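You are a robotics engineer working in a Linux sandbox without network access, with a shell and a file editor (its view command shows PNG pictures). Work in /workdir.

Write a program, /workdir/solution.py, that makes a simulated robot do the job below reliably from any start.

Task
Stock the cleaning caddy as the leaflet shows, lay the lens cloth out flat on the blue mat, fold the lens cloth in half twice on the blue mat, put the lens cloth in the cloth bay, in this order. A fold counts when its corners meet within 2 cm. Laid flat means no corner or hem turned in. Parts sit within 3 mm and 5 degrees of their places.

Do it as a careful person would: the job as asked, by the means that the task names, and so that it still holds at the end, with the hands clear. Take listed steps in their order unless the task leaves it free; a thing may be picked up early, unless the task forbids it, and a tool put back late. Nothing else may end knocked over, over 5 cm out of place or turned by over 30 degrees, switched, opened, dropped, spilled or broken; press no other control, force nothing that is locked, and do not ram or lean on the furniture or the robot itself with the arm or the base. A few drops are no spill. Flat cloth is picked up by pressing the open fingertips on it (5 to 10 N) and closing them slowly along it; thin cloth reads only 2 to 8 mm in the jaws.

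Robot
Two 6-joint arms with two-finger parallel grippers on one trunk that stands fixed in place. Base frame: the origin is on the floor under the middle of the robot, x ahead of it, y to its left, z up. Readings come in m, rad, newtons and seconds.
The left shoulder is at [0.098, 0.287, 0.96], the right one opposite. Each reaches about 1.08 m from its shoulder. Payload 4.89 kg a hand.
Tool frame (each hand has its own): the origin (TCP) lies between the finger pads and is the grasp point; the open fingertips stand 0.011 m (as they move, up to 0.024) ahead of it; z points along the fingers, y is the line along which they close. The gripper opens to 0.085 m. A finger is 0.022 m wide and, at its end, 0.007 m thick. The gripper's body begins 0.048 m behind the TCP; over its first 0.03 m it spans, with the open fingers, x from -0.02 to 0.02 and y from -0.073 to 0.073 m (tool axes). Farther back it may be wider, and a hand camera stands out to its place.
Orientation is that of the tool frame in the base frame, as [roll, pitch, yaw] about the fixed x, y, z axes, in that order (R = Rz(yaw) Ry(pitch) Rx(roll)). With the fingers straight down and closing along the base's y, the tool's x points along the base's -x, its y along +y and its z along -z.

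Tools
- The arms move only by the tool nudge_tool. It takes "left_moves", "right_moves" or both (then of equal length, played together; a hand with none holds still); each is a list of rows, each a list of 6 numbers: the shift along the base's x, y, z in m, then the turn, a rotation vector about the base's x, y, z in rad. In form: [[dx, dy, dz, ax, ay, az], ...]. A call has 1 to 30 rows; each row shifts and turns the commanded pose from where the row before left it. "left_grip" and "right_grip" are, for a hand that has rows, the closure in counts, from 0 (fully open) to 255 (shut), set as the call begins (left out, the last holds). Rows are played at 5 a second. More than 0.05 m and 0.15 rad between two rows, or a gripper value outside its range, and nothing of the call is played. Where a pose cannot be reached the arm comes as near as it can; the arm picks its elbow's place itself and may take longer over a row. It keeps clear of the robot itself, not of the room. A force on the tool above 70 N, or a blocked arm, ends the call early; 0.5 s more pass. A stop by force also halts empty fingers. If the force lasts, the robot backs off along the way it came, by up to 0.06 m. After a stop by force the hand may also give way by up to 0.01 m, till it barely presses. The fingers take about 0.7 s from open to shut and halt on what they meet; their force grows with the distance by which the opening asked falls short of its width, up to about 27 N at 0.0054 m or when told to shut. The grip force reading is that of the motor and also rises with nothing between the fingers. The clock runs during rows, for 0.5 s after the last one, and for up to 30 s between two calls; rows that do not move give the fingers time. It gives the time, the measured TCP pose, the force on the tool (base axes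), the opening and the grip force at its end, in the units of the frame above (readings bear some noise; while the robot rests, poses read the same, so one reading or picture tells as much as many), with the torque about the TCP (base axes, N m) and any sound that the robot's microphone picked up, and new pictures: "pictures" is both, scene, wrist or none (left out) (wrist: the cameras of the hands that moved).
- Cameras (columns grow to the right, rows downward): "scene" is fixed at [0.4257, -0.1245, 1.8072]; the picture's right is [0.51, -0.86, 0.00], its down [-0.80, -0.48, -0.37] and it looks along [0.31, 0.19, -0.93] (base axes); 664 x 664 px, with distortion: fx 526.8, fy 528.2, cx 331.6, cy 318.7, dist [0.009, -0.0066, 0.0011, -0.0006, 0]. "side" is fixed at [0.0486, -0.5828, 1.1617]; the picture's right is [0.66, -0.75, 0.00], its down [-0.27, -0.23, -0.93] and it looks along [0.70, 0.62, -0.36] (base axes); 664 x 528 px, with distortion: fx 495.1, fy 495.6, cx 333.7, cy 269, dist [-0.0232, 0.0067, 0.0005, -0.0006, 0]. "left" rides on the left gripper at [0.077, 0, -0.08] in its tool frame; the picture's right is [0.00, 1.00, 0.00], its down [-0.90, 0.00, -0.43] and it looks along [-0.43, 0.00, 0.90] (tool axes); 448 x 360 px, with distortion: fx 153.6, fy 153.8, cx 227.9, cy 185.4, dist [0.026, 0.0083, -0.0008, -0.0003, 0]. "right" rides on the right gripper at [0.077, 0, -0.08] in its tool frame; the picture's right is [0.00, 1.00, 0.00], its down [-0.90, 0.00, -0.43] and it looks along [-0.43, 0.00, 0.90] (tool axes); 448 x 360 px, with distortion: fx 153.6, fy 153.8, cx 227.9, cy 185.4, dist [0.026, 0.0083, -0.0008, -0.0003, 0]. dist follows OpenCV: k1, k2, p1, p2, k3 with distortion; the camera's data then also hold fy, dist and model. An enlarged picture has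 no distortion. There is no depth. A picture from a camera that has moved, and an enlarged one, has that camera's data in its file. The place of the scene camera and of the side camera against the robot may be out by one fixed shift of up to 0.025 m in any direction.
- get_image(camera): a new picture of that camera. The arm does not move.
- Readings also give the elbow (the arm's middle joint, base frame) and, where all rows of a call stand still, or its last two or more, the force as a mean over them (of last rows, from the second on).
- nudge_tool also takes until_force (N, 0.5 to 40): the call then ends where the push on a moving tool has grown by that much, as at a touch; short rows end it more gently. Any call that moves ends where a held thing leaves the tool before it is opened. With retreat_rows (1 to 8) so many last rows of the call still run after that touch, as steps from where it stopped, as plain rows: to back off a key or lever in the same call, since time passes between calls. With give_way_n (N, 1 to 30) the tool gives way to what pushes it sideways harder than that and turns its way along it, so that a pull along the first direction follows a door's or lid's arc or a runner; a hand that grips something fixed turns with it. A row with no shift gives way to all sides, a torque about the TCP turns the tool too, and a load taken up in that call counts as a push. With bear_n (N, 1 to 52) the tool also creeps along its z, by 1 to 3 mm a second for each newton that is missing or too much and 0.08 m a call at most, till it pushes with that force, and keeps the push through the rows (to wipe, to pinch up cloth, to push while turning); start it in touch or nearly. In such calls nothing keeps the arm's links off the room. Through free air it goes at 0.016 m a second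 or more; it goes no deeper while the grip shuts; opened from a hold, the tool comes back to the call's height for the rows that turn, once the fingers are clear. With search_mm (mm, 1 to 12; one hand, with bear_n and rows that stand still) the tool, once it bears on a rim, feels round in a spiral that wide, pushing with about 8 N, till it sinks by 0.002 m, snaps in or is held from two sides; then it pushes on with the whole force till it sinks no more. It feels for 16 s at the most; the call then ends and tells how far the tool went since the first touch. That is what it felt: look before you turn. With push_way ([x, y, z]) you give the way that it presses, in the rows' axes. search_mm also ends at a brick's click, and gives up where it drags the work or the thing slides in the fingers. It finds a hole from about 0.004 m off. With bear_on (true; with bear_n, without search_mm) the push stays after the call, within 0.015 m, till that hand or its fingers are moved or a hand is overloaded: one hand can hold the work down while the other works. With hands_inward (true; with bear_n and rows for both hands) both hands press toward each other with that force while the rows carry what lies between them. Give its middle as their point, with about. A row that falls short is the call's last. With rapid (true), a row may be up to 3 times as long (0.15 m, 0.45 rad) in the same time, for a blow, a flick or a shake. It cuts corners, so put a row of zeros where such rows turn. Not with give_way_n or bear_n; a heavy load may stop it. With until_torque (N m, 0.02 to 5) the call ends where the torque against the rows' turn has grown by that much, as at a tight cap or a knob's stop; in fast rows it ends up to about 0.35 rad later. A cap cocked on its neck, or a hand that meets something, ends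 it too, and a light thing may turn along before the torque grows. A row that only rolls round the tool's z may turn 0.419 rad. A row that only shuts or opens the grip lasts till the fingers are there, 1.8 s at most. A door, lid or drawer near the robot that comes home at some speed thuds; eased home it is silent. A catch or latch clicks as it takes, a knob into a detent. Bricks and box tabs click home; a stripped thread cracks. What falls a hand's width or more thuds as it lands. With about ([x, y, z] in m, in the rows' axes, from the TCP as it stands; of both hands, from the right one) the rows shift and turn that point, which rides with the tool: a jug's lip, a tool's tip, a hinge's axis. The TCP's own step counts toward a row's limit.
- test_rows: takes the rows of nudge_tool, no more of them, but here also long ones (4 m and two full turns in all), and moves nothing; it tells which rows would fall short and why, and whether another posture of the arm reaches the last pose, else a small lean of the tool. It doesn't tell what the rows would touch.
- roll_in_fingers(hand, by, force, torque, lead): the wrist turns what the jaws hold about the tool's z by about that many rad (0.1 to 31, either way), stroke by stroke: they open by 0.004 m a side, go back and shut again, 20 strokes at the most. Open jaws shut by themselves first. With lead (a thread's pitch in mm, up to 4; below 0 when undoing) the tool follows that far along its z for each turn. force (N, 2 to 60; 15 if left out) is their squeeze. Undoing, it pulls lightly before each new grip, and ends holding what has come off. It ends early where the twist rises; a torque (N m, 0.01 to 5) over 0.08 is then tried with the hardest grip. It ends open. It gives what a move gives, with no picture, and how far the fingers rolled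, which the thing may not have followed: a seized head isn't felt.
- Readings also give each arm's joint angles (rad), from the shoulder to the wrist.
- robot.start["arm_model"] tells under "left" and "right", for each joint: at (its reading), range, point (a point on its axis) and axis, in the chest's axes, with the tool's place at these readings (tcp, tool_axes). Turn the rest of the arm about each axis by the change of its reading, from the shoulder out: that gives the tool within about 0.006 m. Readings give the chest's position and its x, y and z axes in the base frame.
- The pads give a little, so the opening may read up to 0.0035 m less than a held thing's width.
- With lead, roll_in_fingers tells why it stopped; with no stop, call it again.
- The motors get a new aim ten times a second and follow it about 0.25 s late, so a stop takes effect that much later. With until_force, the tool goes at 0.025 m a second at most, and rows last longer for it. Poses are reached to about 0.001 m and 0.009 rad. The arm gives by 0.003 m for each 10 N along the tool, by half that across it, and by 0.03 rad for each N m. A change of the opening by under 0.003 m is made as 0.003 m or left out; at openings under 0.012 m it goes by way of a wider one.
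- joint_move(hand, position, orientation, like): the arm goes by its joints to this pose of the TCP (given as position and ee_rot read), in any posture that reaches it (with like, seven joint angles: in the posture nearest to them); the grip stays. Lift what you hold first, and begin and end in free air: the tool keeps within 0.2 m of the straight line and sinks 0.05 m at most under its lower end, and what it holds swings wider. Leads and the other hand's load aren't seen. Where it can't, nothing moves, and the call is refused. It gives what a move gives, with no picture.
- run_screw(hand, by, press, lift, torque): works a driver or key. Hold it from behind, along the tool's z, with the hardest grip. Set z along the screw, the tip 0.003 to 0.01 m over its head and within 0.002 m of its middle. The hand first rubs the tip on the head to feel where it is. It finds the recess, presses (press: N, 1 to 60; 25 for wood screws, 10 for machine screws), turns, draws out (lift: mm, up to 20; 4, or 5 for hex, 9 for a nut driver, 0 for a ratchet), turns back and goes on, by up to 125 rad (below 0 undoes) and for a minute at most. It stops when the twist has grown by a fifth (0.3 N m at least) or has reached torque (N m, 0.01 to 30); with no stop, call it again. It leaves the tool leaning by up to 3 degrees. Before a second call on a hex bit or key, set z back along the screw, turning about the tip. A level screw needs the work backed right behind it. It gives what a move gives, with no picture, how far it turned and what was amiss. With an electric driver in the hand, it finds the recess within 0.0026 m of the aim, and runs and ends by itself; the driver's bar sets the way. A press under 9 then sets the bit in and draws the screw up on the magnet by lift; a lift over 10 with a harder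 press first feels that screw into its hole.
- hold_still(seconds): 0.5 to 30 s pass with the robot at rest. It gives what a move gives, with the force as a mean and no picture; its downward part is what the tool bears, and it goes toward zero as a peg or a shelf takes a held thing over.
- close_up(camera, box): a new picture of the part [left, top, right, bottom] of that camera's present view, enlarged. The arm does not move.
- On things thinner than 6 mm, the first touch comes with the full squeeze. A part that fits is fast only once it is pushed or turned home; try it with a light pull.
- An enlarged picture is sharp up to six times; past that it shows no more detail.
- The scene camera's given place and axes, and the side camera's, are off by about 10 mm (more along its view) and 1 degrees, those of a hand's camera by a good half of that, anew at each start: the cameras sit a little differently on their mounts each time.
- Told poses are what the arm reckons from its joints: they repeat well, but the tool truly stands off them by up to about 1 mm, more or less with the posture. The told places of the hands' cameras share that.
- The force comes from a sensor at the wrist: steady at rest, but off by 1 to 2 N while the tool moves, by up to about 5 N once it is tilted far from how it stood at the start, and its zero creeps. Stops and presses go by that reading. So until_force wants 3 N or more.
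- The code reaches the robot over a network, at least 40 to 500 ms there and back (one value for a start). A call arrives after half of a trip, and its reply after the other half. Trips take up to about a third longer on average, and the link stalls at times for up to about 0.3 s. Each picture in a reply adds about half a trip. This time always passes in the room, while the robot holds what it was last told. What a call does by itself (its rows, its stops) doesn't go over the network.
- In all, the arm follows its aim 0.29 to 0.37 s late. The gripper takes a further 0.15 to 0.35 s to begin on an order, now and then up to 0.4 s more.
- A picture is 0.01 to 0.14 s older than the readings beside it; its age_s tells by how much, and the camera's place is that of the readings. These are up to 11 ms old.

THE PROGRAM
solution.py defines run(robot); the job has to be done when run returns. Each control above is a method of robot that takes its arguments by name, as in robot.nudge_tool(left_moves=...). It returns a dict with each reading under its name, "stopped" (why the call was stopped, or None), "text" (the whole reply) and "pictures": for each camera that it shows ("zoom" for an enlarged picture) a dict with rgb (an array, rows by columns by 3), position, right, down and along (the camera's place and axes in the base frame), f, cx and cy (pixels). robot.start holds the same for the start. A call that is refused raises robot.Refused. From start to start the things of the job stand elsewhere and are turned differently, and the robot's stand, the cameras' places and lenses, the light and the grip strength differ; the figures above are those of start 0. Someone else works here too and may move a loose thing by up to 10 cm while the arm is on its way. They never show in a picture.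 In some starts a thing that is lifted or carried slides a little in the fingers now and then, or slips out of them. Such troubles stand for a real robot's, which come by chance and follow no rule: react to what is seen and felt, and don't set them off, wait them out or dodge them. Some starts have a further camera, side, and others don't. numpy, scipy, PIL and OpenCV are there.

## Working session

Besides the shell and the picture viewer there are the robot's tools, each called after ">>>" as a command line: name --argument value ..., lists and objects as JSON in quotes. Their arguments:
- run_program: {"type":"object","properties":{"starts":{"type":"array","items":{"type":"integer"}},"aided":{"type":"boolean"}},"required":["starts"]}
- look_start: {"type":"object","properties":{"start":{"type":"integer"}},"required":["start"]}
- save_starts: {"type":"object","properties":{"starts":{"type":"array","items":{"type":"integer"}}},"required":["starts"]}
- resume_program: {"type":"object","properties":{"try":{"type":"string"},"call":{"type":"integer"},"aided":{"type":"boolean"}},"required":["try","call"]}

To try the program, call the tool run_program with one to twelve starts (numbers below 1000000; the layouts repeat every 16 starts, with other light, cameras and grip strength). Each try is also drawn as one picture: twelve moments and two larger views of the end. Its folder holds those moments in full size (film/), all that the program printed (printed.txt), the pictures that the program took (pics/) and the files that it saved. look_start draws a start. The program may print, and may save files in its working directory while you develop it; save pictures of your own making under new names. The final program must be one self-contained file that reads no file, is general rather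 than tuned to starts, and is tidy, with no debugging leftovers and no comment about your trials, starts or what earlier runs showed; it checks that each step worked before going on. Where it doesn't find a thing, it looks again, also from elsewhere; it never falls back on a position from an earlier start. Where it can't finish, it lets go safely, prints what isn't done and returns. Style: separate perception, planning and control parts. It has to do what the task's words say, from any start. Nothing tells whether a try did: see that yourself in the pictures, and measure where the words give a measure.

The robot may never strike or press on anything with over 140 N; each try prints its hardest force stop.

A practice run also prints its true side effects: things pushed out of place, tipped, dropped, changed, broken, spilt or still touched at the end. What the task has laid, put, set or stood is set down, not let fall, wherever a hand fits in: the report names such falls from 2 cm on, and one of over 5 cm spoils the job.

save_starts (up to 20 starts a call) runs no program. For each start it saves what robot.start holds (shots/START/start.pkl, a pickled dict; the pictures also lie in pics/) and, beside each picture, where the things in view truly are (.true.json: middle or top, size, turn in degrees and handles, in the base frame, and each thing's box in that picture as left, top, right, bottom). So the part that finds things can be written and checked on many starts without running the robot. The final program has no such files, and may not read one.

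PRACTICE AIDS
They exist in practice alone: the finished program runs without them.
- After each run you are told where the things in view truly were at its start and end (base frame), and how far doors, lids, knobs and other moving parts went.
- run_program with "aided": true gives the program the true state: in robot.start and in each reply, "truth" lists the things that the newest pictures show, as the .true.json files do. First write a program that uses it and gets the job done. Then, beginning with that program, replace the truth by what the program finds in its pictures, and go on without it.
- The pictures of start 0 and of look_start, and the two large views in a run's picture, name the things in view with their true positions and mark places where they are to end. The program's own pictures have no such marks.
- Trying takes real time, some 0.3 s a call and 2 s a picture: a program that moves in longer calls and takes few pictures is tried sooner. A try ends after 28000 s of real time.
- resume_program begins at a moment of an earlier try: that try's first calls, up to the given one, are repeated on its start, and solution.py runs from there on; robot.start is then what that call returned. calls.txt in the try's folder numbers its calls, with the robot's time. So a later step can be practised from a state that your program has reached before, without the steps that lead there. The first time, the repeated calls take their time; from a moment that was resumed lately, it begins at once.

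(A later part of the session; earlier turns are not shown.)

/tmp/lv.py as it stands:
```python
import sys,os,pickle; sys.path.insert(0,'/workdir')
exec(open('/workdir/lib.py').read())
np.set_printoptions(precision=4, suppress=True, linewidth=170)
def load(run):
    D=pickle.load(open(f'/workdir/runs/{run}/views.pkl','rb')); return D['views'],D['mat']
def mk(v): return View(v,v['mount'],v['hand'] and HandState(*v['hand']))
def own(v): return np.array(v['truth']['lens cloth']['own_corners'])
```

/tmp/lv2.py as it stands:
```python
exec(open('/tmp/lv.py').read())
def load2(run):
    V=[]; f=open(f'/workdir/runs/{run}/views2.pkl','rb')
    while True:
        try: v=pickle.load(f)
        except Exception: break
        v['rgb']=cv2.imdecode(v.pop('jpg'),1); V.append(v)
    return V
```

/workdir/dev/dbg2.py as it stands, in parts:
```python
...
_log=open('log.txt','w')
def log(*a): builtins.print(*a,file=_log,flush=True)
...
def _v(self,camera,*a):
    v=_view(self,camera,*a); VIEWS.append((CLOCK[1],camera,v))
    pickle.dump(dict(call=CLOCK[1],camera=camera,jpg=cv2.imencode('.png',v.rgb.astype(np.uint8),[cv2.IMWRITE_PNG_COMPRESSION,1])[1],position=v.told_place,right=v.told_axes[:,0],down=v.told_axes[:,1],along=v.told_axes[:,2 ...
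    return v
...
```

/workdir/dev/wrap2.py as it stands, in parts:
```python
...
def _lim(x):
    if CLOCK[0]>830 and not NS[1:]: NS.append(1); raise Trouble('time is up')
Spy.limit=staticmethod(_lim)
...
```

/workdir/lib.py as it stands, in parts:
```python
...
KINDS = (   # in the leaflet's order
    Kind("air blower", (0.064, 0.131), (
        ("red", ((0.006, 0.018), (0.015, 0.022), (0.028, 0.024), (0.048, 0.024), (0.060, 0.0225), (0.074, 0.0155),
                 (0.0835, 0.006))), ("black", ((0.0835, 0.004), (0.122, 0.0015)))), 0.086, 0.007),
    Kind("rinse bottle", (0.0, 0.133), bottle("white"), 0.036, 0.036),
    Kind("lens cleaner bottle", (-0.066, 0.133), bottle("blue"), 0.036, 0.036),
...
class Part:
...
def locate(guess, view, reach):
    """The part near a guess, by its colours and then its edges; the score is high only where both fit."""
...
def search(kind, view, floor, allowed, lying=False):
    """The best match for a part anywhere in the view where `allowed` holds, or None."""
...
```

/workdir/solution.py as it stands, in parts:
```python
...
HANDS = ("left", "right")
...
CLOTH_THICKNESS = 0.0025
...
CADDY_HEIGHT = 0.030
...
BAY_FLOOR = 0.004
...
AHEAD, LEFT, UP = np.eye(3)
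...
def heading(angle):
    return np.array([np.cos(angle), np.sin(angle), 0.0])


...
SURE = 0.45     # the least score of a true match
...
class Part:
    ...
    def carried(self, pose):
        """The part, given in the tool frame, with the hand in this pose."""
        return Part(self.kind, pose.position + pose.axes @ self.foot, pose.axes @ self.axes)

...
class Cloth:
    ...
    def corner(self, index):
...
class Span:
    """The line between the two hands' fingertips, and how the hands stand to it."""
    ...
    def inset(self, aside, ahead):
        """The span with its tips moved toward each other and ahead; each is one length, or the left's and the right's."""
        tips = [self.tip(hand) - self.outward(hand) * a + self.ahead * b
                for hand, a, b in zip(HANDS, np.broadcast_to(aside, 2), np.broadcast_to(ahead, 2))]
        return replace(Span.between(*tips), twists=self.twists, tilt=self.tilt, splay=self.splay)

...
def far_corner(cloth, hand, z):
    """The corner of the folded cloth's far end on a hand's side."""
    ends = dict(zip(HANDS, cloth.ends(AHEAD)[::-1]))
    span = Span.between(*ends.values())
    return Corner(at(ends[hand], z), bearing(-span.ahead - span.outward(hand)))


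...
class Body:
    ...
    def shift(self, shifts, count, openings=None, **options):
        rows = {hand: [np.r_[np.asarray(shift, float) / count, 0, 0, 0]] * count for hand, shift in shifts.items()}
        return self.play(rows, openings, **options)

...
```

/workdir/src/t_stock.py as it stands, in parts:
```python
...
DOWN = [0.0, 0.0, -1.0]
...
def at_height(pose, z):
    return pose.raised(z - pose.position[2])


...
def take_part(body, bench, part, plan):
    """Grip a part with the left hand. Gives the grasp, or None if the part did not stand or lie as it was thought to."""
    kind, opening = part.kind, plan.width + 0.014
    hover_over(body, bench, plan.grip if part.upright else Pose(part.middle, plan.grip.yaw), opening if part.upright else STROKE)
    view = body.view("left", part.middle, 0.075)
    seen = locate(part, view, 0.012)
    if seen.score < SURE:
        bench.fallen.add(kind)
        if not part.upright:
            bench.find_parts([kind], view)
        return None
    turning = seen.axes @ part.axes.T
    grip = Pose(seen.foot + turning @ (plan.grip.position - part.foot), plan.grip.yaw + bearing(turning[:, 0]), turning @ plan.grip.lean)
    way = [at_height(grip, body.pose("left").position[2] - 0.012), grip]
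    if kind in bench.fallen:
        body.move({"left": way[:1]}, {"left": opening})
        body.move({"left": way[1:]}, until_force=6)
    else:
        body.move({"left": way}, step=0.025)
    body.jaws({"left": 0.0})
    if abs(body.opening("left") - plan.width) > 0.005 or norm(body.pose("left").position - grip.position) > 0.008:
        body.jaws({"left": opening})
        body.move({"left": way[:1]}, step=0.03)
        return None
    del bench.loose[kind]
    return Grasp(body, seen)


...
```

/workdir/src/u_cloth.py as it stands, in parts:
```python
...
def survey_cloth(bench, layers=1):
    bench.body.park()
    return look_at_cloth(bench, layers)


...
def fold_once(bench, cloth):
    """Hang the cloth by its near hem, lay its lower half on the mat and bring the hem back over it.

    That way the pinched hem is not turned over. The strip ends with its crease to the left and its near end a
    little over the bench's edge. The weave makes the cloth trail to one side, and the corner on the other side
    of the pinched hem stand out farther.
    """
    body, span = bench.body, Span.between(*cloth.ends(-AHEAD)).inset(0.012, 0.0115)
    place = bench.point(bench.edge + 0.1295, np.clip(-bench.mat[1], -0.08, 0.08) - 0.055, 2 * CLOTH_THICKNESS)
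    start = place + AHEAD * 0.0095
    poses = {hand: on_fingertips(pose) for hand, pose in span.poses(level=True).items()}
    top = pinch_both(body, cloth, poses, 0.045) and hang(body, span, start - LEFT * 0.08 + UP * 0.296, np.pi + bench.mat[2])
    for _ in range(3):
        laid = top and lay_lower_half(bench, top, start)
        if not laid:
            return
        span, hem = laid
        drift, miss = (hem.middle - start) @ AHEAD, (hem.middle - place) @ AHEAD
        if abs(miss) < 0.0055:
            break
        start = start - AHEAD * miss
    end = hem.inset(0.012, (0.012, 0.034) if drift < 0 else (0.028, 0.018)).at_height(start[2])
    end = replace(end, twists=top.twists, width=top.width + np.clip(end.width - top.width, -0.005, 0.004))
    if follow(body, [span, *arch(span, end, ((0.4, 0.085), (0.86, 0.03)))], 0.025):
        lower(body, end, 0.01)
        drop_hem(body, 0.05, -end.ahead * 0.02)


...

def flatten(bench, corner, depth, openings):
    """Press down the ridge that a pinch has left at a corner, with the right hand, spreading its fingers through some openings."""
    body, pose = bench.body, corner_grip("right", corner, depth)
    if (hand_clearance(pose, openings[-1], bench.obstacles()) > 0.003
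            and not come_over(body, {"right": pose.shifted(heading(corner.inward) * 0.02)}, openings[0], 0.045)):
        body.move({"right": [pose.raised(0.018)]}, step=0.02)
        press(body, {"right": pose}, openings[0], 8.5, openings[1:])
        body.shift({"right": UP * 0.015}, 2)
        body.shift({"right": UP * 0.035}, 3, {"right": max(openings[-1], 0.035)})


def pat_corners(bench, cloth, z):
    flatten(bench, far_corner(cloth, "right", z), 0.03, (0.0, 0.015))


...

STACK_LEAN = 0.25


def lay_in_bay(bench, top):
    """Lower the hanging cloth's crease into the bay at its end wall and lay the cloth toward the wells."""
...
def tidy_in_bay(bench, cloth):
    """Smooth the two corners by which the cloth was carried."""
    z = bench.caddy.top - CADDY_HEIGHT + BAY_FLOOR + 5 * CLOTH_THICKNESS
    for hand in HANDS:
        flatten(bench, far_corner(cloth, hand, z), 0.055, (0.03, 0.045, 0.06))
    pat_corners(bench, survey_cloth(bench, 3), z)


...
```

```bash
cd /workdir; ls -l --time-style=full-iso runs/055_start224/t*.png | awk '{print $7,$9}' | head -4; grep -n "^SURE" src/*.py; for r in runs/053_* runs/054_* runs/055_*; do echo -n "$(basename $r) "; grep -A1 "> gather_corner" $r/log.txt | grep PINCH | head -1 | cut -c1-30; done | grep PINCH | tr '\n' ';'; echo; for s in 227 233 230; do echo == $s; sed -n '/open_by_flap/,/fold_once/p' runs/055_start$s/log.txt | grep -v "^    corner\|^    (\|> smooth" | cut -c1-110 | head -34; grep -E "hem off|overhang" runs/055_start$s/log.txt; done; grep -h "GAP f1" runs/0[45]*/log.txt | grep -cE "D-A \(.2[5-9]|D-A \(.3[0-9][0-9]"; cat > /tmp/p.py <<'E'
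exec(open('/tmp/lv2.py').read())
import glob,re,os
for p in sorted(glob.glob('/workdir/runs/0[45]*/log.txt')):
    L=open(p).read()
    if re.search(r'GAP f1 +D-A \( ?-?(2[5-9]\d|3\d\d)',L): print(p[14:26],re.findall(r'hem off.*',L),re.findall(r'GAP f2.*',L)[:2])
for s in (227,230):
    run='055_start%d'%s; L=open(f'/workdir/runs/{run}/log.txt').read(); calls=[int(m) for m in re.findall(r'\[(\d+) \d+\] t\d+ f1',L)]
    for v in load2(run):
        if v['call'] in calls: T=np.array(v['truth']['lens cloth']['own_corners']); print(s,'B-A',(T[1]-T[0]).round(3),'C-D',(T[2]-T[3]).round(3))
V=load2('055_start249'); k=KINDS[5]
for v in V:
    if v['camera']=='left' and 170<v['call']<200 and v['rgb'].shape[1]!=448:
        p=locate(Part(k,np.array([0.7065,0.1177,0.741]),np.eye(3)),mk(v),0.012); print(v['call'],p.score,p.foot)
E
python3 /tmp/p.py
```

```text
21:59:39.716394960 runs/055_start224/t10f2.png
22:06:58.064413449 runs/055_start224/t11bay.png
22:10:50.216423241 runs/055_start224/t12bay.png
22:11:59.820426177 runs/055_start224/t13bay.png
src/f_parts.py:4:SURE = 0.45     # the least score of a true match
053_start212 053_start213    PINCH True [0.0055];053_start214 053_start215    PINCH True [0.0066];053_start216    PINCH True [0.0036];053_start217 053_start218    PINCH True [0.0044];053_start219    PINCH True [0.0045];053_start220    PINCH True [0.005];053_start221    PINCH True [0.0048];053_start222    PINCH True [0.0043];053_start223    PINCH True [0.0044];054_start224    PINCH True [0.0044] Ar[ 6 -;054_start225    PINCH True [0.004] Ar[ 7 -8;054_start226    PINCH True [0.0043] Ar[ 10 ;054_start227    PINCH True [0.0045] Ar[ 8 -;054_start228 054_start229 054_start230    PINCH True [0.0044] Ar[ 4 -;054_start231    PINCH True [0.0044] Ar[ 10 ;054_start233    PINCH True [0.0057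] Ar[ 5 -;054_start236    PINCH True [0.0048] Ar[ 9 -;054_start238    PINCH True [0.0052] Ar[  7 ;054_start249 055_start224    PINCH True [0.0048] Ar[  8 ;055_start225    PINCH True [0.004] Ar[ 5 -2;055_start226    PINCH True [0.006] Ar[ 10 -;055_start227 055_start230 055_start231    PINCH True [0.0063] Ar[ 4 -;055_start233 055_start234    PINCH True [0.0054] Ar[ 8 -;055_start236    PINCH True [0.0048] Ar[ 12 ;055_start238    PINCH True [0.0064] Ar[ 12 ;055_start239    PINCH True [0.0049] Ar[10 -;
== 227
[161 271]  > open_by_flap
[169 283]   > take_corner
    shut 0.0 [0.9522 0.3366 0.7516]
    shut 0.002 [0.9508 0.3368 0.7507]
   PINCH True [0.002] Al[11  9  2]
[183 318] t2 x spread 0.407 open 0.45 chords [0.274 0.157 0.151 0.232] size [0.223 0.284] flat False 
[187 326]   > take_corner
    shut 0.0 [0.8493 0.1204 0.7493]
    shut 0.002 [0.8505 0.1203 0.7479]
   PINCH True [0.002] Br[13 17 -1]
[198 354]   > lay_by_corners
   [199 360] stopped: stopped in row 27 (right hand): the held thing left the tool; the commanded pose is now 
   follow failed [0.002, 0.0]
[199 360]  > trail_out
[208 383] t3 x spread 0.390 open 0.44 chords [0.053 0.383 0.329 0.16 ] size [0.154 0.416] flat False 
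[208 383]  > open_by_diagonal
   PINCH True [0.0032] Al[-3 21 15]
[215 399]   > trail_out
[220 412] t4 x spread 0.456 open 0.51 chords [0.183 0.359 0.153 0.165] size [0.158 0.392] flat False 
   PINCH True [0.0027] Cr[ 1 -8 16]
[236 446] t5 x spread 0.409 open 0.48 chords [0.125 0.159 0.237 0.349] size [0.191 0.353] flat False 
   PINCH True [0.0027] Br[22  1 -6] Dr[39 -1 -9]
[243 462]   > lay_by_corners
[253 483] t6 r1 spread 0.783 open 0.84 chords [0.259 0.261 0.29  0.266] size [0.279 0.305] flat False 
[253 483]  > lay_again
   PINCH True [0.0015, 0.0032] Dl[0 2 0] Cr[ 2  0 18]
[261 503]   > lay_by_corners
[271 524] t7 r1 spread 0.827 open 0.87 chords [0.256 0.293 0.281 0.247] size [0.284 0.299] flat False 
[286 549] t8 r1 spread 0.893 open 0.95 chords [0.271 0.285 0.294 0.27 ] size [0.297 0.3  ] flat False 
[301 578] t9 r1 spread 0.934 open 0.99 chords [0.272 0.293 0.298 0.281] size [0.298 0.317] flat False 
[301 578]  > lay_again
   PINCH True [0.0013, 0.002] Dl[ 2 -2  0] Ar[3 3 1]
[309 593]   > lay_by_corners
[319 617] t10 r1 spread 0.887 open 0.95 chords [0.283 0.273 0.257 0.287] size [0.292 0.304] flat False 
   hem off [0.    0.009 0.   ] width 0.293
   hem off [0.003 0.01  0.   ] width 0.294
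   overhang [0.0261 0.0096]
   overhang [0.0261 0.0096]
== 233
[172 273]  > open_by_flap
[180 284]   > take_corner
    shut 0.0 [0.9169 0.3903 0.7537]
    shut 0.0 [0.9154 0.3889 0.7527]
    shut 0.0004 [0.9143 0.3885 0.7517]
    shut 0.0013 [0.9143 0.3863 0.75  ]
   PINCH False [0.0349]
[205 336] t2 x spread 0.321 open 0.36 chords [0.245 0.186 0.075 0.245] size [0.228 0.247] flat False 
[205 336]  > open_by_flap
[213 348]   > take_corner
    shut 0.0023 [0.9127 0.396  0.7486]
   PINCH True [0.0023] Al[8 9 0]
[223 370] t3 x spread 0.405 open 0.45 chords [0.274 0.19  0.123 0.215] size [0.217 0.281] flat False 
[227 378]   > take_corner
    shut 0.0017 [0.8651 0.1577 0.7479]
   PINCH True [0.0017] Br[  9  -3 -12]
[234 396]   > lay_by_corners
   [235 402] stopped: stopped in row 27 (right hand): the held thing left the tool; the commanded pose is now 
   follow failed [0.0023, 0.0]
[235 402]  > trail_out
[244 426] t4 x spread 0.488 open 0.54 chords [0.144 0.304 0.336 0.145] size [0.179 0.401] flat False 
[244 426]  > open_by_diagonal
   PINCH True [0.0023] Al[ 4 25  4]
[251 441]   > trail_out
[256 455] t5 x spread 0.518 open 0.56 chords [0.137 0.287 0.297 0.176] size [0.22  0.336] flat False 
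   PINCH True [0.0027] Cr[  1 -12  19]
[272 486] t6 x spread 0.362 open 0.44 chords [0.284 0.192 0.056 0.334] size [0.201 0.337] flat False 
   [278 500] stopped: stopped in row 2 (right hand): the held thing left the tool; the commanded pose is now t
   PINCH False [0.0349]
[285 510] t7 x spread 0.388 open 0.46 chords [0.117 0.165 0.237 0.328] size [0.197 0.345] flat False 
   PINCH True [0.0023] Br[ 52   6 -15] Dr[ 48   3 -10]
[292 527]   > lay_by_corners
[302 549] t8 r1 spread 0.835 open 0.89 chords [0.248 0.273 0.29  0.297] size [0.299 0.305] flat False 
[317 574] t9 r1 spread 0.823 open 0.88 chords [0.24  0.271 0.288 0.291] size [0.295 0.297] flat False 
   hem off [-0.01   0.003  0.   ] width 0.291
   overhang [0.0107 0.0191]
   overhang [0.0107 0.0191]
== 230
[167 300]  > open_by_flap
[175 313]   > take_corner
    shut 0.0 [0.8871 0.4474 0.7527]
    shut 0.0012 [0.8856 0.4451 0.7518]
    shut 0.0004 [0.8852 0.4446 0.7507]
    shut 0.0027 [0.8836 0.4438 0.749 ]
   PINCH True [0.0027] Al[13 10  1]
[197 377] t2 x spread 0.379 open 0.43 chords [0.269 0.164 0.131 0.222] size [0.215 0.276] flat False 
[201 386]   > take_corner
    shut 0.002 [0.7771 0.2343 0.748 ]
   PINCH True [0.002] Br[ 1  2 -8]
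[208 405]   > lay_by_corners
[219 439] t3 r1 spread 0.783 open 0.84 chords [0.275 0.285 0.291 0.224] size [0.284 0.32 ] flat False 
[219 439]  > lay_again
   [221] text: clock: 448.8 left_position: [0.6767, -0.0795, 0.86] left_ee_rot: [3.138, -0.002, -2.489] left_f
   PINCH True [0.0027, 0.0084] Cl[-10  -8  -1] Br[ 5 -8  4]
[228 462]   > lay_by_corners
[238 486] t4 r1 spread 0.830 open 0.88 chords [0.292 0.296 0.234 0.273] size [0.293 0.296] flat False 
[253 514] t5 r1 spread 0.862 open 0.93 chords [0.291 0.287 0.272 0.287] size [0.292 0.303] flat False 
[268 542] t6 r1 spread 0.914 open 0.97 chords [0.297 0.293 0.282 0.292] size [0.297 0.309] flat True 
[268 542]  > lay_again
   PINCH True [0.002, 0.0016] Dl[-1 -1 14] Ar[ 2 -1 11]
[276 558]   > lay_by_corners
[286 584] t7 r1 spread 0.908 open 0.96 chords [0.274 0.279 0.274 0.294] size [0.299 0.304] flat False 
[301 614] t8 r1 spread 0.924 open 0.98 chords [0.281 0.301 0.289 0.291] size [0.301 0.313] flat True 
[316 642] t9 r1 spread 0.950 open 1.0 chords [0.289 0.298 0.293 0.293] size [0.302 0.307] flat True 
[316 642]  > fold_once
   hem off [ 0.004  0.007 -0.   ] width 0.296
   hem off [ 0.003  0.007 -0.   ] width 0.297
   overhang [0.0265 0.0165]
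   overhang [0.0265 0.0165]
8
048_start32/ [] []
048_start45/ [] []
050_start74/ [] []
051_start87/ [] []
052_start201 ['hem off [-0.001  0.015  0.   ] width 0.288', 'hem off [0.    0.014 0.   ] width 0.289'] ['GAP f2   rel B: C ( 29  -2   9) D ( 11  -6  12) A ( 22  -7  -2) zB 3 max xy 29 xyz 30', 'GAP f2   rel B: C ( 28  -6   4) D (  9  -9   6) A ( 23  -6  -3) zB 4 max xy 29 xyz 29']
055_start227 ['hem off [0.    0.009 0.   ] width 0.293', 'hem off [0.003 0.01  0.   ] width 0.294'] ['GAP f2   rel B: C (  4   3  19) D ( -2  10  18) A ( 25   4   0) zB 1 max xy 28 xyz 33', 'GAP f2   rel B: C (  0  -3   5) D (-10  -1   7) A ( 19  -2  -4) zB 5 max xy 29 xyz 31']
055_start230 ['hem off [ 0.004  0.007 -0.   ] width 0.296', 'hem off [ 0.003  0.007 -0.   ] width 0.297'] ['GAP f2   rel B: C ( -3   4  16) D (-17   6  13) A (  8   0  -2) zB 4 max xy 26 xyz 30', 'GAP f2   rel B: C ( -2   2  10) D (-21   0  13) A (  8   0  -2) zB 4 max xy 29 xyz 33']
227 B-A [-0.02   0.001  0.002] C-D [ 0.004 -0.001  0.011]
227 B-A [-0.025 -0.005  0.   ] C-D [ 0.016  0.001 -0.01 ]
230 B-A [-0.005  0.012 -0.001] C-D [-0.001  0.009  0.014]
230 B-A [-0.009  0.001  0.001] C-D [-0.012 -0.002  0.008]
```

```bash
cd /workdir && cp -r src src_c20 && python3 - <<'E'
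def sub(f,a,b):
    s=open(f).read(); assert s.count(a)==1,(f,a,s.count(a)); open(f,'w').write(s.replace(a,b))
U='src/u_cloth.py'
sub(U,"""    end = hem.inset(0.012, (0.012, 0.034) if drift < 0 else (0.028, 0.018)).at_height(start[2])
    end = replace(end, twists""","""    end = hem.inset(0.012, (0.012, 0.034)) if drift < 0 else hem.inset((0.019, 0.005), (0.028, 0.018))
    end = replace(end.at_height(start[2]), twists""")
sub(U,"""STACK_LEAN = 0.25


""","")
sub(U,"STACK_LEAN","0.25")
sub(U,"""def flatten(bench, corner, depth, openings):
    \"\"\"Press down the ridge that a pinch has left at a corner, with the right hand, spreading its fingers through some openings.\"\"\"
""","""def flatten(bench, corner, depth, openings, stroke=0.0):
    \"\"\"Press down the ridge that a pinch has left at a corner: the right hand spreads its fingers on it and strokes inward.\"\"\"
""")
sub(U,"""        body.shift({"right": UP * 0.015}, 2)
""","""        if stroke:
            body.shift({"right": heading(corner.inward) * stroke}, 3, bear_n=5, push_way=DOWN)
        body.shift({"right": UP * 0.015}, 2)
""")
sub(U,"""    \"\"\"Smooth the two corners by which the cloth was carried.\"\"\"
    z = bench.caddy.top - CADDY_HEIGHT + BAY_FLOOR + 5 * CLOTH_THICKNESS
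    for hand in HANDS:
        flatten(bench, far_corner(cloth, hand, z), 0.055, (0.03, 0.045, 0.06))
    pat_corners(bench, survey_cloth(bench, 3), z)
""","""    \"\"\"Smooth the loose corners, by which the cloth was carried.\"\"\"
    z = bench.caddy.top - CADDY_HEIGHT + BAY_FLOOR + 5 * CLOTH_THICKNESS
    flatten(bench, far_corner(cloth, "right", z), 0.055, (0.03, 0.045, 0.06), 0.008)
""")
sub('src/t_stock.py',"""    if seen.score < SURE:
        bench.fallen.add(kind)
""","""    if seen.score < (0.55 * SURE if part.upright and kind in bench.fallen else SURE):
        bench.fallen.add(kind)
""")
s=open('dev/wrap2.py').read()
import calendar
end=calendar.timegm((2026,12,26,23,52,0))
s=s.replace("CLOCK[0]>830","os.fstat(_log.fileno()).st_mtime>%d"%end); open('dev/wrap3.py','w').write(s); print(end)
s=open('dev/dbg2.py').read().split('\n')
open('dev/dbg3.py','w').write('\n'.join(l for l in s if 'pickle.dump' not in l and not l.startswith('_vf=')))
E
./build.sh dev/dbg3.py dev/cz.py dev/wrap3.py; python3 /tmp/undef.py /workdir/solution.py; cat > /tmp/p.py <<'E'
exec(open('/tmp/lv2.py').read())
V=load2('055_start249'); k=KINDS[5]
for v in V:
    if v['camera']=='left' and 170<v['call']<260 and v['hand'][0][2]<0.96:
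        p=locate(Part(k,np.array([0.7065,0.1177,0.741]),np.eye(3)),mk(v),0.012); print(v['call'],v['hand'][0].round(3),p.score,p.foot)
h=Span(np.array([0.75,0,0.74]),np.pi,0.29)
for e in h.inset(0.012,(0.028,0.018)),h.inset((0.019, 0.005), (0.028, 0.018)): print(e.middle,e.width,e.angle)
E
python3 /tmp/p.py; mkdir -p /tmp/imp && cd /tmp/imp && python3 -c "exec(open('/workdir/solution.py').read()); print(_lim(0))"
```

```text
1798324255
ok
173 [0.707 0.118 0.919] 0.4185990435844334 [0.7096 0.1259 0.741 ]
236 [0.788 0.182 0.919] 0.06554294322759095 [0.7092 0.1167 0.741 ]
239 [0.787 0.182 0.803] 0.01484033267177727 [0.7088 0.1106 0.741 ]
241 [0.82  0.145 0.823] 0.007600230146996341 [0.7073 0.1165 0.741 ]
243 [ 0.789 -0.031  0.855] 0.0 [0.6867 0.0979 0.741 ]
244 [ 0.789 -0.031  0.855] 0.006995535980603699 [0.7066 0.1146 0.741 ]
249 [ 0.788 -0.032  0.864] 0.0 [0.6867 0.0979 0.741 ]
[0.75  0.023 0.74 ] 0.26618790355686717 3.1040163642470695
[0.757 0.023 0.74 ] 0.26618790355686717 3.1040163642470695
None
```

>>> run_program --starts '[256,257,258,259,260,261,262,263,264,265,266,267]' --aided false

```text
start 256: the program ran to its end; ended at 714 s after 387 calls; force stops 0; side effects: none; picture: runs/056_start256/film.png
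truly, at the start (base frame, m): cleaning caddy middle [0.836, -0.302, 0.756], turned -15.0 degrees; lens cleaner bottle middle [0.793, 0.25, 0.786], turned 87.0 degrees; rinse bottle middle [0.762, 0.351, 0.786], turned 49.0 degrees; air blower middle [0.714, 0.223, 0.801], turned 127.0 degrees; swab tube middle [0.655, 0.355, 0.782], turned 132.0 degrees; lens brush middle [0.679, 0.546, 0.787], turned -170.0 degrees; loupe middle [0.78, 0.508, 0.767], turned 140.0 degrees; lens tissue pack middle [0.764, 0.445, 0.776], turned -10.0 degrees; lens cloth middle [0.885, 0.273, 0.747], its own corners [[0.877, 0.367, 0.756], [0.86, 0.147, 0.743], [0.894, 0.31, 0.744], [0.891, 0.218, 0.756]], 35% lying open; blue mat top [0.818, -0.025, 0.742], turned -90.0 degrees; cloth bay top [0.819, -0.366, 0.745], turned -15.0 degrees
truly, at the end (base frame, m): cleaning caddy middle [0.771, -0.275, 0.756], turned -91.0 degrees; lens cleaner bottle middle [0.905, -0.21, 0.794], turned -1.0 degrees; rinse bottle middle [0.905, -0.276, 0.793], turned -40.0 degrees; air blower middle [0.901, -0.341, 0.807], turned 33.0 degrees; swab tube middle [0.844, -0.204, 0.79], turned 51.0 degrees; lens brush middle [0.843, -0.253, 0.795], turned 102.0 degrees; loupe middle [0.842, -0.304, 0.774], turned 53.0 degrees; lens tissue pack middle [0.836, -0.355, 0.782], turned 179.0 degrees; lens cloth middle [0.709, -0.265, 0.756], its own corners [[0.778, -0.324, 0.773], [0.766, -0.321, 0.745], [0.785, -0.331, 0.763], [0.782, -0.318, 0.761]], 24% lying open; blue mat top [0.818, -0.025, 0.742], turned -90.0 degrees; cloth bay top [0.705, -0.274, 0.745], turned -91.0 degrees
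The caddy is stocked.
The lens cloth lies flat.
The lens cloth is folded once.
The lens cloth is folded twice.
The lens cloth lies in the cloth bay; the job is done.

start 257: the program ran to its end; ended at 722 s after 401 calls; force stops 0; side effects: none; picture: runs/056_start257/film.png
truly, at the start (base frame, m): cleaning caddy middle [0.748, -0.5, 0.755], turned 2.0 degrees; lens cleaner bottle middle [0.803, 0.126, 0.786], turned 124.0 degrees; rinse bottle middle [0.762, 0.287, 0.786], turned 41.0 degrees; air blower middle [0.738, 0.406, 0.801], turned -100.0 degrees; swab tube middle [0.842, 0.359, 0.782], turned -139.0 degrees; lens brush middle [0.694, 0.305, 0.787], turned 165.0 degrees; loupe middle [0.661, 0.241, 0.767], turned -180.0 degrees; lens tissue pack middle [0.66, 0.157, 0.776], turned -102.0 degrees; lens cloth middle [0.906, 0.209, 0.747], its own corners [[0.894, 0.301, 0.756], [0.889, 0.083, 0.741], [0.914, 0.247, 0.744], [0.916, 0.154, 0.757]], 35% lying open; blue mat top [0.818, -0.125, 0.742], turned -90.0 degrees; cloth bay top [0.75, -0.566, 0.744], turned 2.0 degrees
truly, at the end (base frame, m): cleaning caddy middle [0.768, -0.325, 0.757], turned -92.0 degrees; lens cleaner bottle middle [0.904, -0.263, 0.794], turned 24.0 degrees; rinse bottle middle [0.902, -0.33, 0.793], turned -48.0 degrees; air blower middle [0.897, -0.393, 0.808], turned 168.0 degrees; swab tube middle [0.842, -0.255, 0.791], turned 135.0 degrees; lens brush middle [0.841, -0.304, 0.795], turned 68.0 degrees; loupe middle [0.838, -0.356, 0.775], turned 92.0 degrees; lens tissue pack middle [0.831, -0.406, 0.782], turned 177.0 degrees; lens cloth middle [0.711, -0.314, 0.757], its own corners [[0.766, -0.389, 0.773], [0.774, -0.376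, 0.746], [0.774, -0.388, 0.762], [0.768, -0.386, 0.769]], 23% lying open; blue mat top [0.818, -0.125, 0.742], turned -90.0 degrees; cloth bay top [0.702, -0.322, 0.746], turned -92.0 degrees
The caddy is stocked.
The lens cloth lies flat.
The lens cloth is folded once.
The lens cloth is folded twice.
The lens cloth lies in the cloth bay; the job is done.

start 258: the program ran to its end; ended at 649 s after 376 calls; force stops 0; side effects: none; picture: runs/056_start258/film.png
truly, at the start (base frame, m): cleaning caddy middle [0.825, -0.462, 0.755], turned 7.0 degrees; lens cleaner bottle middle [0.737, 0.232, 0.786], turned -125.0 degrees; rinse bottle middle [0.705, 0.131, 0.787], turned -165.0 degrees; air blower middle [0.877, 0.423, 0.801], turned 94.0 degrees; swab tube middle [0.677, 0.19, 0.782], turned 110.0 degrees; lens brush middle [0.914, 0.489, 0.787], turned 180.0 degrees; loupe middle [0.718, 0.394, 0.767], turned -62.0 degrees; lens tissue pack middle [0.818, 0.272, 0.776], turned 48.0 degrees; lens cloth middle [0.956, 0.259, 0.747], its own corners [[0.944, 0.351, 0.756], [0.939, 0.133, 0.741], [0.964, 0.297, 0.744], [0.966, 0.204, 0.757]], 35% lying open; blue mat top [0.868, -0.075, 0.742], turned -90.0 degrees; cloth bay top [0.834, -0.528, 0.744], turned 7.0 degrees
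truly, at the end (base frame, m): cleaning caddy middle [0.821, -0.277, 0.757], turned -92.0 degrees; lens cleaner bottle middle [0.955, -0.215, 0.794], turned 144.0 degrees; rinse bottle middle [0.954, -0.282, 0.793], turned 105.0 degrees; air blower middle [0.95, -0.346, 0.808], turned 0.0 degrees; swab tube middle [0.893, -0.207, 0.791], turned 24.0 degrees; lens brush middle [0.893, -0.256, 0.795], turned 91.0 degrees; loupe middle [0.89, -0.308, 0.775], turned -152.0 degrees; lens tissue pack middle [0.884, -0.359, 0.782], turned -2.0 degrees; lens cloth middle [0.756, -0.275, 0.753], its own corners [[0.822, -0.337, 0.753], [0.822, -0.342, 0.746], [0.822, -0.35, 0.745], [0.827, -0.344, 0.751]], 26% lying open; blue mat top [0.868, -0.075, 0.742], turned -90.0 degrees; cloth bay top [0.755, -0.276, 0.746], turned -92.0 degrees
The caddy is stocked.
The lens cloth lies flat.
The lens cloth is folded once.
The lens cloth is folded twice.
The lens cloth lies in the cloth bay; the job is done.

start 259: the program ran to its end; ended at 843 s after 421 calls; force stops 0; side effects: none; picture: runs/056_start259/film.png
truly, at the start (base frame, m): cleaning caddy middle [0.934, -0.315, 0.757], turned 166.0 degrees; lens cleaner bottle middle [0.828, 0.141, 0.786], turned -151.0 degrees; rinse bottle middle [0.694, 0.27, 0.786], turned 1.0 degrees; air blower middle [0.764, 0.269, 0.801], turned -110.0 degrees; swab tube middle [0.788, 0.378, 0.782], turned 87.0 degrees; lens brush middle [0.679, 0.149, 0.787], turned 100.0 degrees; loupe middle [0.702, 0.395, 0.767], turned -155.0 degrees; lens tissue pack middle [0.75, 0.144, 0.776], turned 6.0 degrees; lens cloth middle [0.969, 0.25, 0.747], its own corners [[0.96, 0.342, 0.756], [0.947, 0.125,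 0.742], [0.979, 0.288, 0.744], [0.977, 0.195, 0.757]], 35% lying open; blue mat top [0.868, -0.125, 0.742], turned -90.0 degrees; cloth bay top [0.95, -0.251, 0.747], turned 166.0 degrees
truly, at the end (base frame, m): cleaning caddy middle [0.821, -0.329, 0.757], turned -91.0 degrees; lens cleaner bottle middle [0.955, -0.266, 0.794], turned 113.0 degrees; rinse bottle middle [0.954, -0.332, 0.793], turned -92.0 degrees; air blower middle [0.951, -0.396, 0.808], turned 154.0 degrees; swab tube middle [0.893, -0.258, 0.791], turned -2.0 degrees; lens brush middle [0.893, -0.308, 0.795], turned 30.0 degrees; loupe middle [0.892, -0.359, 0.775], turned 109.0 degrees; lens tissue pack middle [0.885, -0.41, 0.782], turned -2.0 degrees; lens cloth middle [0.752, -0.324, 0.754], its own corners [[0.825, -0.388, 0.757], [0.724, -0.283, 0.747], [0.835, -0.383, 0.746], [0.819, -0.4, 0.754]], 26% lying open; blue mat top [0.868, -0.125, 0.742], turned -90.0 degrees; cloth bay top [0.755, -0.327, 0.746], turned -91.0 degrees
The caddy is stocked.
The lens cloth lies flat.
The lens cloth is folded once.
The lens cloth is folded twice.
The lens cloth lies in the cloth bay; the job is done.

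start 260: the program ran to its end; ended at 589 s after 354 calls; force stops 0; side effects: none; picture: runs/056_start260/film.png
truly, at the start (base frame, m): cleaning caddy middle [0.833, -0.379, 0.756], turned -70.0 degrees; lens cleaner bottle middle [0.802, 0.173, 0.786], turned 117.0 degrees; rinse bottle middle [0.692, 0.273, 0.786], turned 37.0 degrees; air blower middle [0.818, 0.427, 0.801], turned -68.0 degrees; swab tube middle [0.656, 0.445, 0.782], turned -152.0 degrees; lens brush middle [0.659, 0.169, 0.787], turned 160.0 degrees; loupe middle [0.727, 0.434, 0.767], turned 180.0 degrees; lens tissue pack middle [0.77, 0.244, 0.776], turned 6.0 degrees; lens cloth middle [0.906, 0.259, 0.747], its own corners [[0.894, 0.351, 0.756], [0.889, 0.133, 0.741], [0.914, 0.297, 0.744], [0.916, 0.204, 0.757]], 35% lying open; blue mat top [0.818, -0.075, 0.742], turned -90.0 degrees; cloth bay top [0.771, -0.402, 0.745], turned -70.0 degrees
truly, at the end (base frame, m): cleaning caddy middle [0.772, -0.286, 0.757], turned -91.0 degrees; lens cleaner bottle middle [0.906, -0.223, 0.794], turned 28.0 degrees; rinse bottle middle [0.905, -0.289, 0.793], turned -59.0 degrees; air blower middle [0.902, -0.353, 0.808], turned -156.0 degrees; swab tube middle [0.845, -0.215, 0.791], turned 114.0 degrees; lens brush middle [0.845, -0.264, 0.795], turned 69.0 degrees; loupe middle [0.843, -0.315, 0.775], turned 68.0 degrees; lens tissue pack middle [0.836, -0.366, 0.782], turned -1.0 degrees; lens cloth middle [0.713, -0.28, 0.756], its own corners [[0.777, -0.344, 0.766], [0.772, -0.344, 0.747], [0.783, -0.344, 0.755], [0.779, -0.342, 0.764]], 24% lying open; blue mat top [0.818, -0.075, 0.742], turned -90.0 degrees; cloth bay top [0.706, -0.285, 0.746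], turned -91.0 degrees
The caddy is stocked.
The lens cloth lies flat.
The lens cloth is folded once.
The lens cloth is folded twice.
The lens cloth lies in the cloth bay; the job is done.

start 261: the program ran to its end; ended at 704 s after 396 calls; force stops 0; side effects: none; picture: runs/056_start261/film.png
truly, at the start (base frame, m): cleaning caddy middle [0.792, -0.235, 0.757], turned 150.0 degrees; lens cleaner bottle middle [0.787, 0.214, 0.786], turned 135.0 degrees; rinse bottle middle [0.674, 0.153, 0.786], turned -128.0 degrees; air blower middle [0.704, 0.36, 0.801], turned 109.0 degrees; swab tube middle [0.721, 0.241, 0.782], turned -17.0 degrees; lens brush middle [0.623, 0.247, 0.787], turned -171.0 degrees; loupe middle [0.835, 0.475, 0.767], turned 164.0 degrees; lens tissue pack middle [0.782, 0.373, 0.776], turned 177.0 degrees; lens cloth middle [0.906, 0.259, 0.747], its own corners [[0.894, 0.351, 0.756], [0.889, 0.133, 0.741], [0.914, 0.297, 0.744], [0.916, 0.204, 0.757]], 35% lying open; blue mat top [0.818, -0.075, 0.742], turned -90.0 degrees; cloth bay top [0.825, -0.177, 0.747], turned 150.0 degrees
truly, at the end (base frame, m): cleaning caddy middle [0.774, -0.288, 0.757], turned -90.0 degrees; lens cleaner bottle middle [0.908, -0.222, 0.794], turned 45.0 degrees; rinse bottle middle [0.908, -0.289, 0.793], turned 141.0 degrees; air blower middle [0.906, -0.353, 0.808], turned 17.0 degrees; swab tube middle [0.846, -0.216, 0.791], turned -106.0 degrees; lens brush middle [0.846, -0.265, 0.795], turned 101.0 degrees; loupe middle [0.845, -0.316, 0.775], turned 79.0 degrees; lens tissue pack middle [0.838, -0.368, 0.782], turned 0.0 degrees; lens cloth middle [0.711, -0.293, 0.755], its own corners [[0.797,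 -0.34, 0.766], [0.757, -0.331, 0.746], [0.797, -0.347, 0.746], [0.79, -0.35, 0.766]], 26% lying open; blue mat top [0.818, -0.075, 0.742], turned -90.0 degrees; cloth bay top [0.708, -0.288, 0.746], turned -90.0 degrees
The caddy is stocked.
The lens cloth lies flat.
The lens cloth is folded once.
The lens cloth is folded twice.
The lens cloth lies in the cloth bay; the job is done.

start 262: the program ran to its end; ended at 1335 s after 677 calls; force stops 0; side effects: none; picture: runs/056_start262/film.png
truly, at the start (base frame, m): cleaning caddy middle [0.843, -0.274, 0.756], turned -172.0 degrees; lens cleaner bottle middle [0.772, 0.504, 0.786], turned 102.0 degrees; rinse bottle middle [0.64, 0.395, 0.786], turned 120.0 degrees; air blower middle [0.745, 0.399, 0.801], turned -9.0 degrees; swab tube middle [0.64, 0.33, 0.782], turned -84.0 degrees; lens brush middle [0.651, 0.464, 0.787], turned 94.0 degrees; loupe middle [0.705, 0.258, 0.767], turned -180.0 degrees; lens tissue pack middle [0.627, 0.246, 0.776], turned 33.0 degrees; lens cloth middle [0.907, 0.359, 0.747], its own corners [[0.894, 0.451, 0.756], [0.889, 0.233, 0.741], [0.914, 0.397, 0.744], [0.916, 0.304, 0.757]], 35% lying open; blue mat top [0.818, 0.025, 0.742], turned -90.0 degrees; cloth bay top [0.834, -0.209, 0.746], turned -172.0 degrees
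truly, at the end (base frame, m): cleaning caddy middle [0.776, -0.356, 0.755], turned -89.0 degrees; lens cleaner bottle middle [0.908, -0.288, 0.791], turned 17.0 degrees; rinse bottle middle [0.909, -0.354, 0.791], turned 14.0 degrees; air blower middle [0.907, -0.418, 0.807], turned -97.0 degrees; swab tube middle [0.846, -0.282, 0.788], turned -170.0 degrees; lens brush middle [0.847, -0.33, 0.793], turned -3.0 degrees; loupe middle [0.847, -0.383, 0.773], turned 116.0 degrees; lens tissue pack middle [0.841, -0.434, 0.782], turned 1.0 degrees; lens cloth middle [0.813, 0.014, 0.746], its own corners [[0.971, 0.158, 0.752], [0.955, -0.099, 0.743], [0.682, -0.137, 0.75], [0.673, 0.159, 0.743]], 92% lying open; blue mat top [0.818, 0.025, 0.742], turned -90.0 degrees; cloth bay top [0.71, -0.356, 0.744], turned -89.0 degrees; leaflet middle [1.153, 0.067, 0.873], turned -96.0 degrees
The caddy is stocked.
The lens cloth lies flat.
The lens cloth is folded once.
The lens cloth is folded twice.
The lens cloth lies flat.
The lens cloth is folded once.
The lens cloth is folded once.
The lens cloth is folded once.
The lens cloth is folded once.
Not done: lay the lens cloth flat, fold it twice and put it in the cloth bay (time is up).

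start 263: the program ran to its end; ended at 694 s after 388 calls; force stops 0; side effects: none; picture: runs/056_start263/film.png
truly, at the start (base frame, m): cleaning caddy middle [0.915, -0.357, 0.757], turned 169.0 degrees; lens cleaner bottle middle [0.714, 0.214, 0.786], turned 21.0 degrees; rinse bottle middle [0.835, 0.273, 0.786], turned -78.0 degrees; air blower middle [0.77, 0.35, 0.801], turned 89.0 degrees; swab tube middle [0.784, 0.2, 0.782], turned -33.0 degrees; lens brush middle [0.663, 0.001, 0.787], turned 158.0 degrees; loupe middle [0.761, 0.423, 0.767], turned 106.0 degrees; lens tissue pack middle [0.781, 0.121, 0.776], turned 124.0 degrees; lens cloth middle [0.956, 0.209, 0.747], its own corners [[0.944, 0.301, 0.756], [0.939, 0.083, 0.741], [0.964, 0.247, 0.744], [0.966, 0.154, 0.757]], 35% lying open; blue mat top [0.868, -0.125, 0.742], turned -90.0 degrees; cloth bay top [0.928, -0.292, 0.746], turned 169.0 degrees
truly, at the end (base frame, m): cleaning caddy middle [0.821, -0.328, 0.757], turned -92.0 degrees; lens cleaner bottle middle [0.957, -0.266, 0.794], turned -81.0 degrees; rinse bottle middle [0.955, -0.332, 0.793], turned 174.0 degrees; air blower middle [0.951, -0.396, 0.808], turned -23.0 degrees; swab tube middle [0.895, -0.259, 0.791], turned -144.0 degrees; lens brush middle [0.894, -0.307, 0.795], turned 31.0 degrees; loupe middle [0.892, -0.358, 0.775], turned -1.0 degrees; lens tissue pack middle [0.884, -0.408, 0.782], turned -3.0 degrees; lens cloth middle [0.755, -0.328, 0.755], its own corners [[0.81, -0.397, 0.768], [0.818, -0.382, 0.746], [0.822, -0.4, 0.754], [0.824, -0.39, 0.762]], 25% lying open; blue mat top [0.868, -0.125, 0.742], turned -90.0 degrees; cloth bay top [0.755, -0.325, 0.746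], turned -92.0 degrees
The caddy is stocked.
The lens cloth lies flat.
The lens cloth is folded once.
The lens cloth is folded twice.
The lens cloth lies in the cloth bay; the job is done.

start 264: the program ran to its end; ended at 588 s after 363 calls; force stops 0; side effects: none; picture: runs/056_start264/film.png
truly, at the start (base frame, m): cleaning caddy middle [0.825, -0.312, 0.757], turned 54.0 degrees; lens cleaner bottle middle [0.688, 0.447, 0.786], turned -2.0 degrees; rinse bottle middle [0.701, 0.133, 0.786], turned -79.0 degrees; air blower middle [0.873, 0.402, 0.801], turned 1.0 degrees; swab tube middle [0.78, 0.204, 0.782], turned -33.0 degrees; lens brush middle [0.675, 0.184, 0.787], turned 79.0 degrees; loupe middle [0.78, 0.476, 0.767], turned -174.0 degrees; lens tissue pack middle [0.653, 0.286, 0.776], turned 173.0 degrees; lens cloth middle [0.906, 0.259, 0.747], its own corners [[0.894, 0.351, 0.756], [0.889, 0.133, 0.741], [0.914, 0.297, 0.744], [0.916, 0.204, 0.757]], 35% lying open; blue mat top [0.818, -0.075, 0.742], turned -90.0 degrees; cloth bay top [0.878, -0.351, 0.745], turned 54.0 degrees
truly, at the end (base frame, m): cleaning caddy middle [0.771, -0.288, 0.757], turned -91.0 degrees; lens cleaner bottle middle [0.905, -0.224, 0.794], turned -91.0 degrees; rinse bottle middle [0.905, -0.29, 0.793], turned -169.0 degrees; air blower middle [0.901, -0.355, 0.808], turned -95.0 degrees; swab tube middle [0.844, -0.217, 0.791], turned -119.0 degrees; lens brush middle [0.843, -0.266, 0.795], turned -12.0 degrees; loupe middle [0.843, -0.317, 0.775], turned 97.0 degrees; lens tissue pack middle [0.835, -0.368, 0.782], turned -2.0 degrees; lens cloth middle [0.719, -0.284, 0.756], its own corners [[0.789, -0.344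, 0.774], [0.779, -0.341, 0.746], [0.78, -0.347, 0.766], [0.779, -0.344, 0.77]], 25% lying open; blue mat top [0.818, -0.075, 0.742], turned -90.0 degrees; cloth bay top [0.705, -0.287, 0.746], turned -91.0 degrees
The caddy is stocked.
The lens cloth lies flat.
The lens cloth is folded once.
The lens cloth is folded twice.
The lens cloth lies in the cloth bay; the job is done.

start 265: the program ran to its end; ended at 581 s after 362 calls; force stops 0; side effects: none; picture: runs/056_start265/film.png
truly, at the start (base frame, m): cleaning caddy middle [0.832, -0.338, 0.756], turned 79.0 degrees; lens cleaner bottle middle [0.714, 0.154, 0.786], turned -172.0 degrees; rinse bottle middle [0.656, 0.18, 0.786], turned 99.0 degrees; air blower middle [0.704, 0.375, 0.801], turned 114.0 degrees; swab tube middle [0.796, 0.314, 0.782], turned -21.0 degrees; lens brush middle [0.729, 0.278, 0.787], turned -1.0 degrees; loupe middle [0.65, 0.258, 0.767], turned -124.0 degrees; lens tissue pack middle [0.787, 0.182, 0.776], turned -29.0 degrees; lens cloth middle [0.958, 0.311, 0.747], its own corners [[0.923, 0.397, 0.756], [0.971, 0.184, 0.743], [0.956, 0.35, 0.744], [0.98, 0.26, 0.757]], 35% lying open; blue mat top [0.818, -0.075, 0.742], turned -90.0 degrees; cloth bay top [0.897, -0.35, 0.745], turned 79.0 degrees
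truly, at the end (base frame, m): cleaning caddy middle [0.773, -0.279, 0.757], turned -91.0 degrees; lens cleaner bottle middle [0.907, -0.215, 0.794], turned 92.0 degrees; rinse bottle middle [0.907, -0.282, 0.793], turned 6.0 degrees; air blower middle [0.903, -0.345, 0.808], turned 20.0 degrees; swab tube middle [0.845, -0.208, 0.791], turned -110.0 degrees; lens brush middle [0.845, -0.257, 0.795], turned -93.0 degrees; loupe middle [0.844, -0.308, 0.775], turned 142.0 degrees; lens tissue pack middle [0.836, -0.358, 0.782], turned 180.0 degrees; lens cloth middle [0.707, -0.276, 0.755], its own corners [[0.771, -0.344, 0.766], [0.767, -0.335, 0.755], [0.77, -0.349, 0.748], [0.775, -0.345, 0.76]], 25% lying open; blue mat top [0.818, -0.075, 0.742], turned -90.0 degrees; cloth bay top [0.707, -0.278, 0.746], turned -91.0 degrees
The caddy is stocked.
The lens cloth lies flat.
The lens cloth is folded once.
The lens cloth is folded twice.
The lens cloth lies in the cloth bay; the job is done.

start 266: the program ran to its end; ended at 810 s after 403 calls; force stops 1, the hardest at 70 N; side effects: none; picture: runs/056_start266/film.png
truly, at the start (base frame, m): cleaning caddy middle [0.829, -0.33, 0.756], turned -132.0 degrees; lens cleaner bottle middle [0.659, 0.292, 0.786], turned 146.0 degrees; rinse bottle middle [0.747, 0.395, 0.786], turned -138.0 degrees; air blower middle [0.805, 0.504, 0.801], turned 58.0 degrees; swab tube middle [0.629, 0.368, 0.782], turned -30.0 degrees; lens brush middle [0.763, 0.211, 0.787], turned 160.0 degrees; loupe middle [0.741, 0.322, 0.767], turned 39.0 degrees; lens tissue pack middle [0.661, 0.442, 0.776], turned -64.0 degrees; lens cloth middle [0.887, 0.283, 0.747], its own corners [[0.872, 0.374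, 0.756], [0.872, 0.155, 0.747], [0.894, 0.321, 0.744], [0.897, 0.229, 0.756]], 35% lying open; blue mat top [0.818, -0.025, 0.742], turned -90.0 degrees; cloth bay top [0.78, -0.285, 0.746], turned -132.0 degrees
truly, at the end (base frame, m): cleaning caddy middle [0.772, -0.283, 0.756], turned -91.0 degrees; lens cleaner bottle middle [0.906, -0.218, 0.793], turned 62.0 degrees; rinse bottle middle [0.906, -0.284, 0.793], turned 122.0 degrees; air blower middle [0.903, -0.348, 0.807], turned -34.0 degrees; swab tube middle [0.844, -0.211, 0.79], turned -118.0 degrees; lens brush middle [0.844, -0.259, 0.794], turned 69.0 degrees; loupe middle [0.842, -0.311, 0.774], turned -93.0 degrees; lens tissue pack middle [0.836, -0.363, 0.782], turned 179.0 degrees; lens cloth middle [0.711, -0.279, 0.755], its own corners [[0.779, -0.335, 0.758], [0.753, -0.346, 0.745], [0.782, -0.33, 0.747], [0.785, -0.339, 0.753]], 25% lying open; blue mat top [0.818, -0.025, 0.742], turned -90.0 degrees; cloth bay top [0.706, -0.282, 0.745], turned -91.0 degrees
The caddy is stocked.
The lens cloth lies flat.
The lens cloth is folded once.
The lens cloth is folded twice.
The lens cloth lies in the cloth bay; the job is done.

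start 267: the program ran to its end; ended at 1361 s after 750 calls; force stops 0; side effects: none; picture: runs/056_start267/film.png
truly, at the start (base frame, m): cleaning caddy middle [0.821, -0.416, 0.756], turned -20.0 degrees; lens cleaner bottle middle [0.805, 0.165, 0.786], turned 84.0 degrees; rinse bottle middle [0.823, 0.291, 0.786], turned -26.0 degrees; air blower middle [0.854, 0.445, 0.801], turned -102.0 degrees; swab tube middle [0.762, 0.232, 0.782], turned 131.0 degrees; lens brush middle [0.698, 0.152, 0.787], turned -72.0 degrees; loupe middle [0.755, 0.44, 0.767], turned -32.0 degrees; lens tissue pack middle [0.749, 0.308, 0.776], turned -3.0 degrees; lens cloth middle [0.956, 0.259, 0.747], its own corners [[0.944, 0.351, 0.756], [0.939, 0.133, 0.741], [0.964, 0.297, 0.744], [0.966, 0.204, 0.757]], 35% lying open; blue mat top [0.868, -0.075, 0.742], turned -90.0 degrees; cloth bay top [0.798, -0.478, 0.745], turned -20.0 degrees
truly, at the end (base frame, m): cleaning caddy middle [0.826, -0.457, 0.755], turned -89.0 degrees; lens cleaner bottle middle [0.958, -0.388, 0.791], turned 3.0 degrees; rinse bottle middle [0.959, -0.454, 0.791], turned -118.0 degrees; air blower middle [0.958, -0.519, 0.807], turned 166.0 degrees; swab tube middle [0.896, -0.383, 0.788], turned 40.0 degrees; lens brush middle [0.896, -0.431, 0.793], turned 133.0 degrees; loupe middle [0.897, -0.483, 0.773], turned -123.0 degrees; lens tissue pack middle [0.893, -0.533, 0.782], turned -179.0 degrees; lens cloth middle [0.776, 0.0, 0.745], its own corners [[0.926, -0.075, 0.755], [0.924, -0.069, 0.749], [0.645, -0.061, 0.727], [0.647, -0.069, 0.762]], 49% lying open; blue mat top [0.868, -0.075, 0.742], turned -90.0 degrees; cloth bay top [0.76, -0.457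, 0.744], turned -89.0 degrees
The caddy is stocked.
The lens cloth lies flat.
The lens cloth is folded once.
The lens cloth lies flat.
The lens cloth is folded once.
The lens cloth is folded twice.
The lens cloth lies flat.
The lens cloth is folded once.
The lens cloth is folded once.
The lens cloth is folded once.
Not done: lay the lens cloth flat, fold it twice and put it in the cloth bay (time is up).
```

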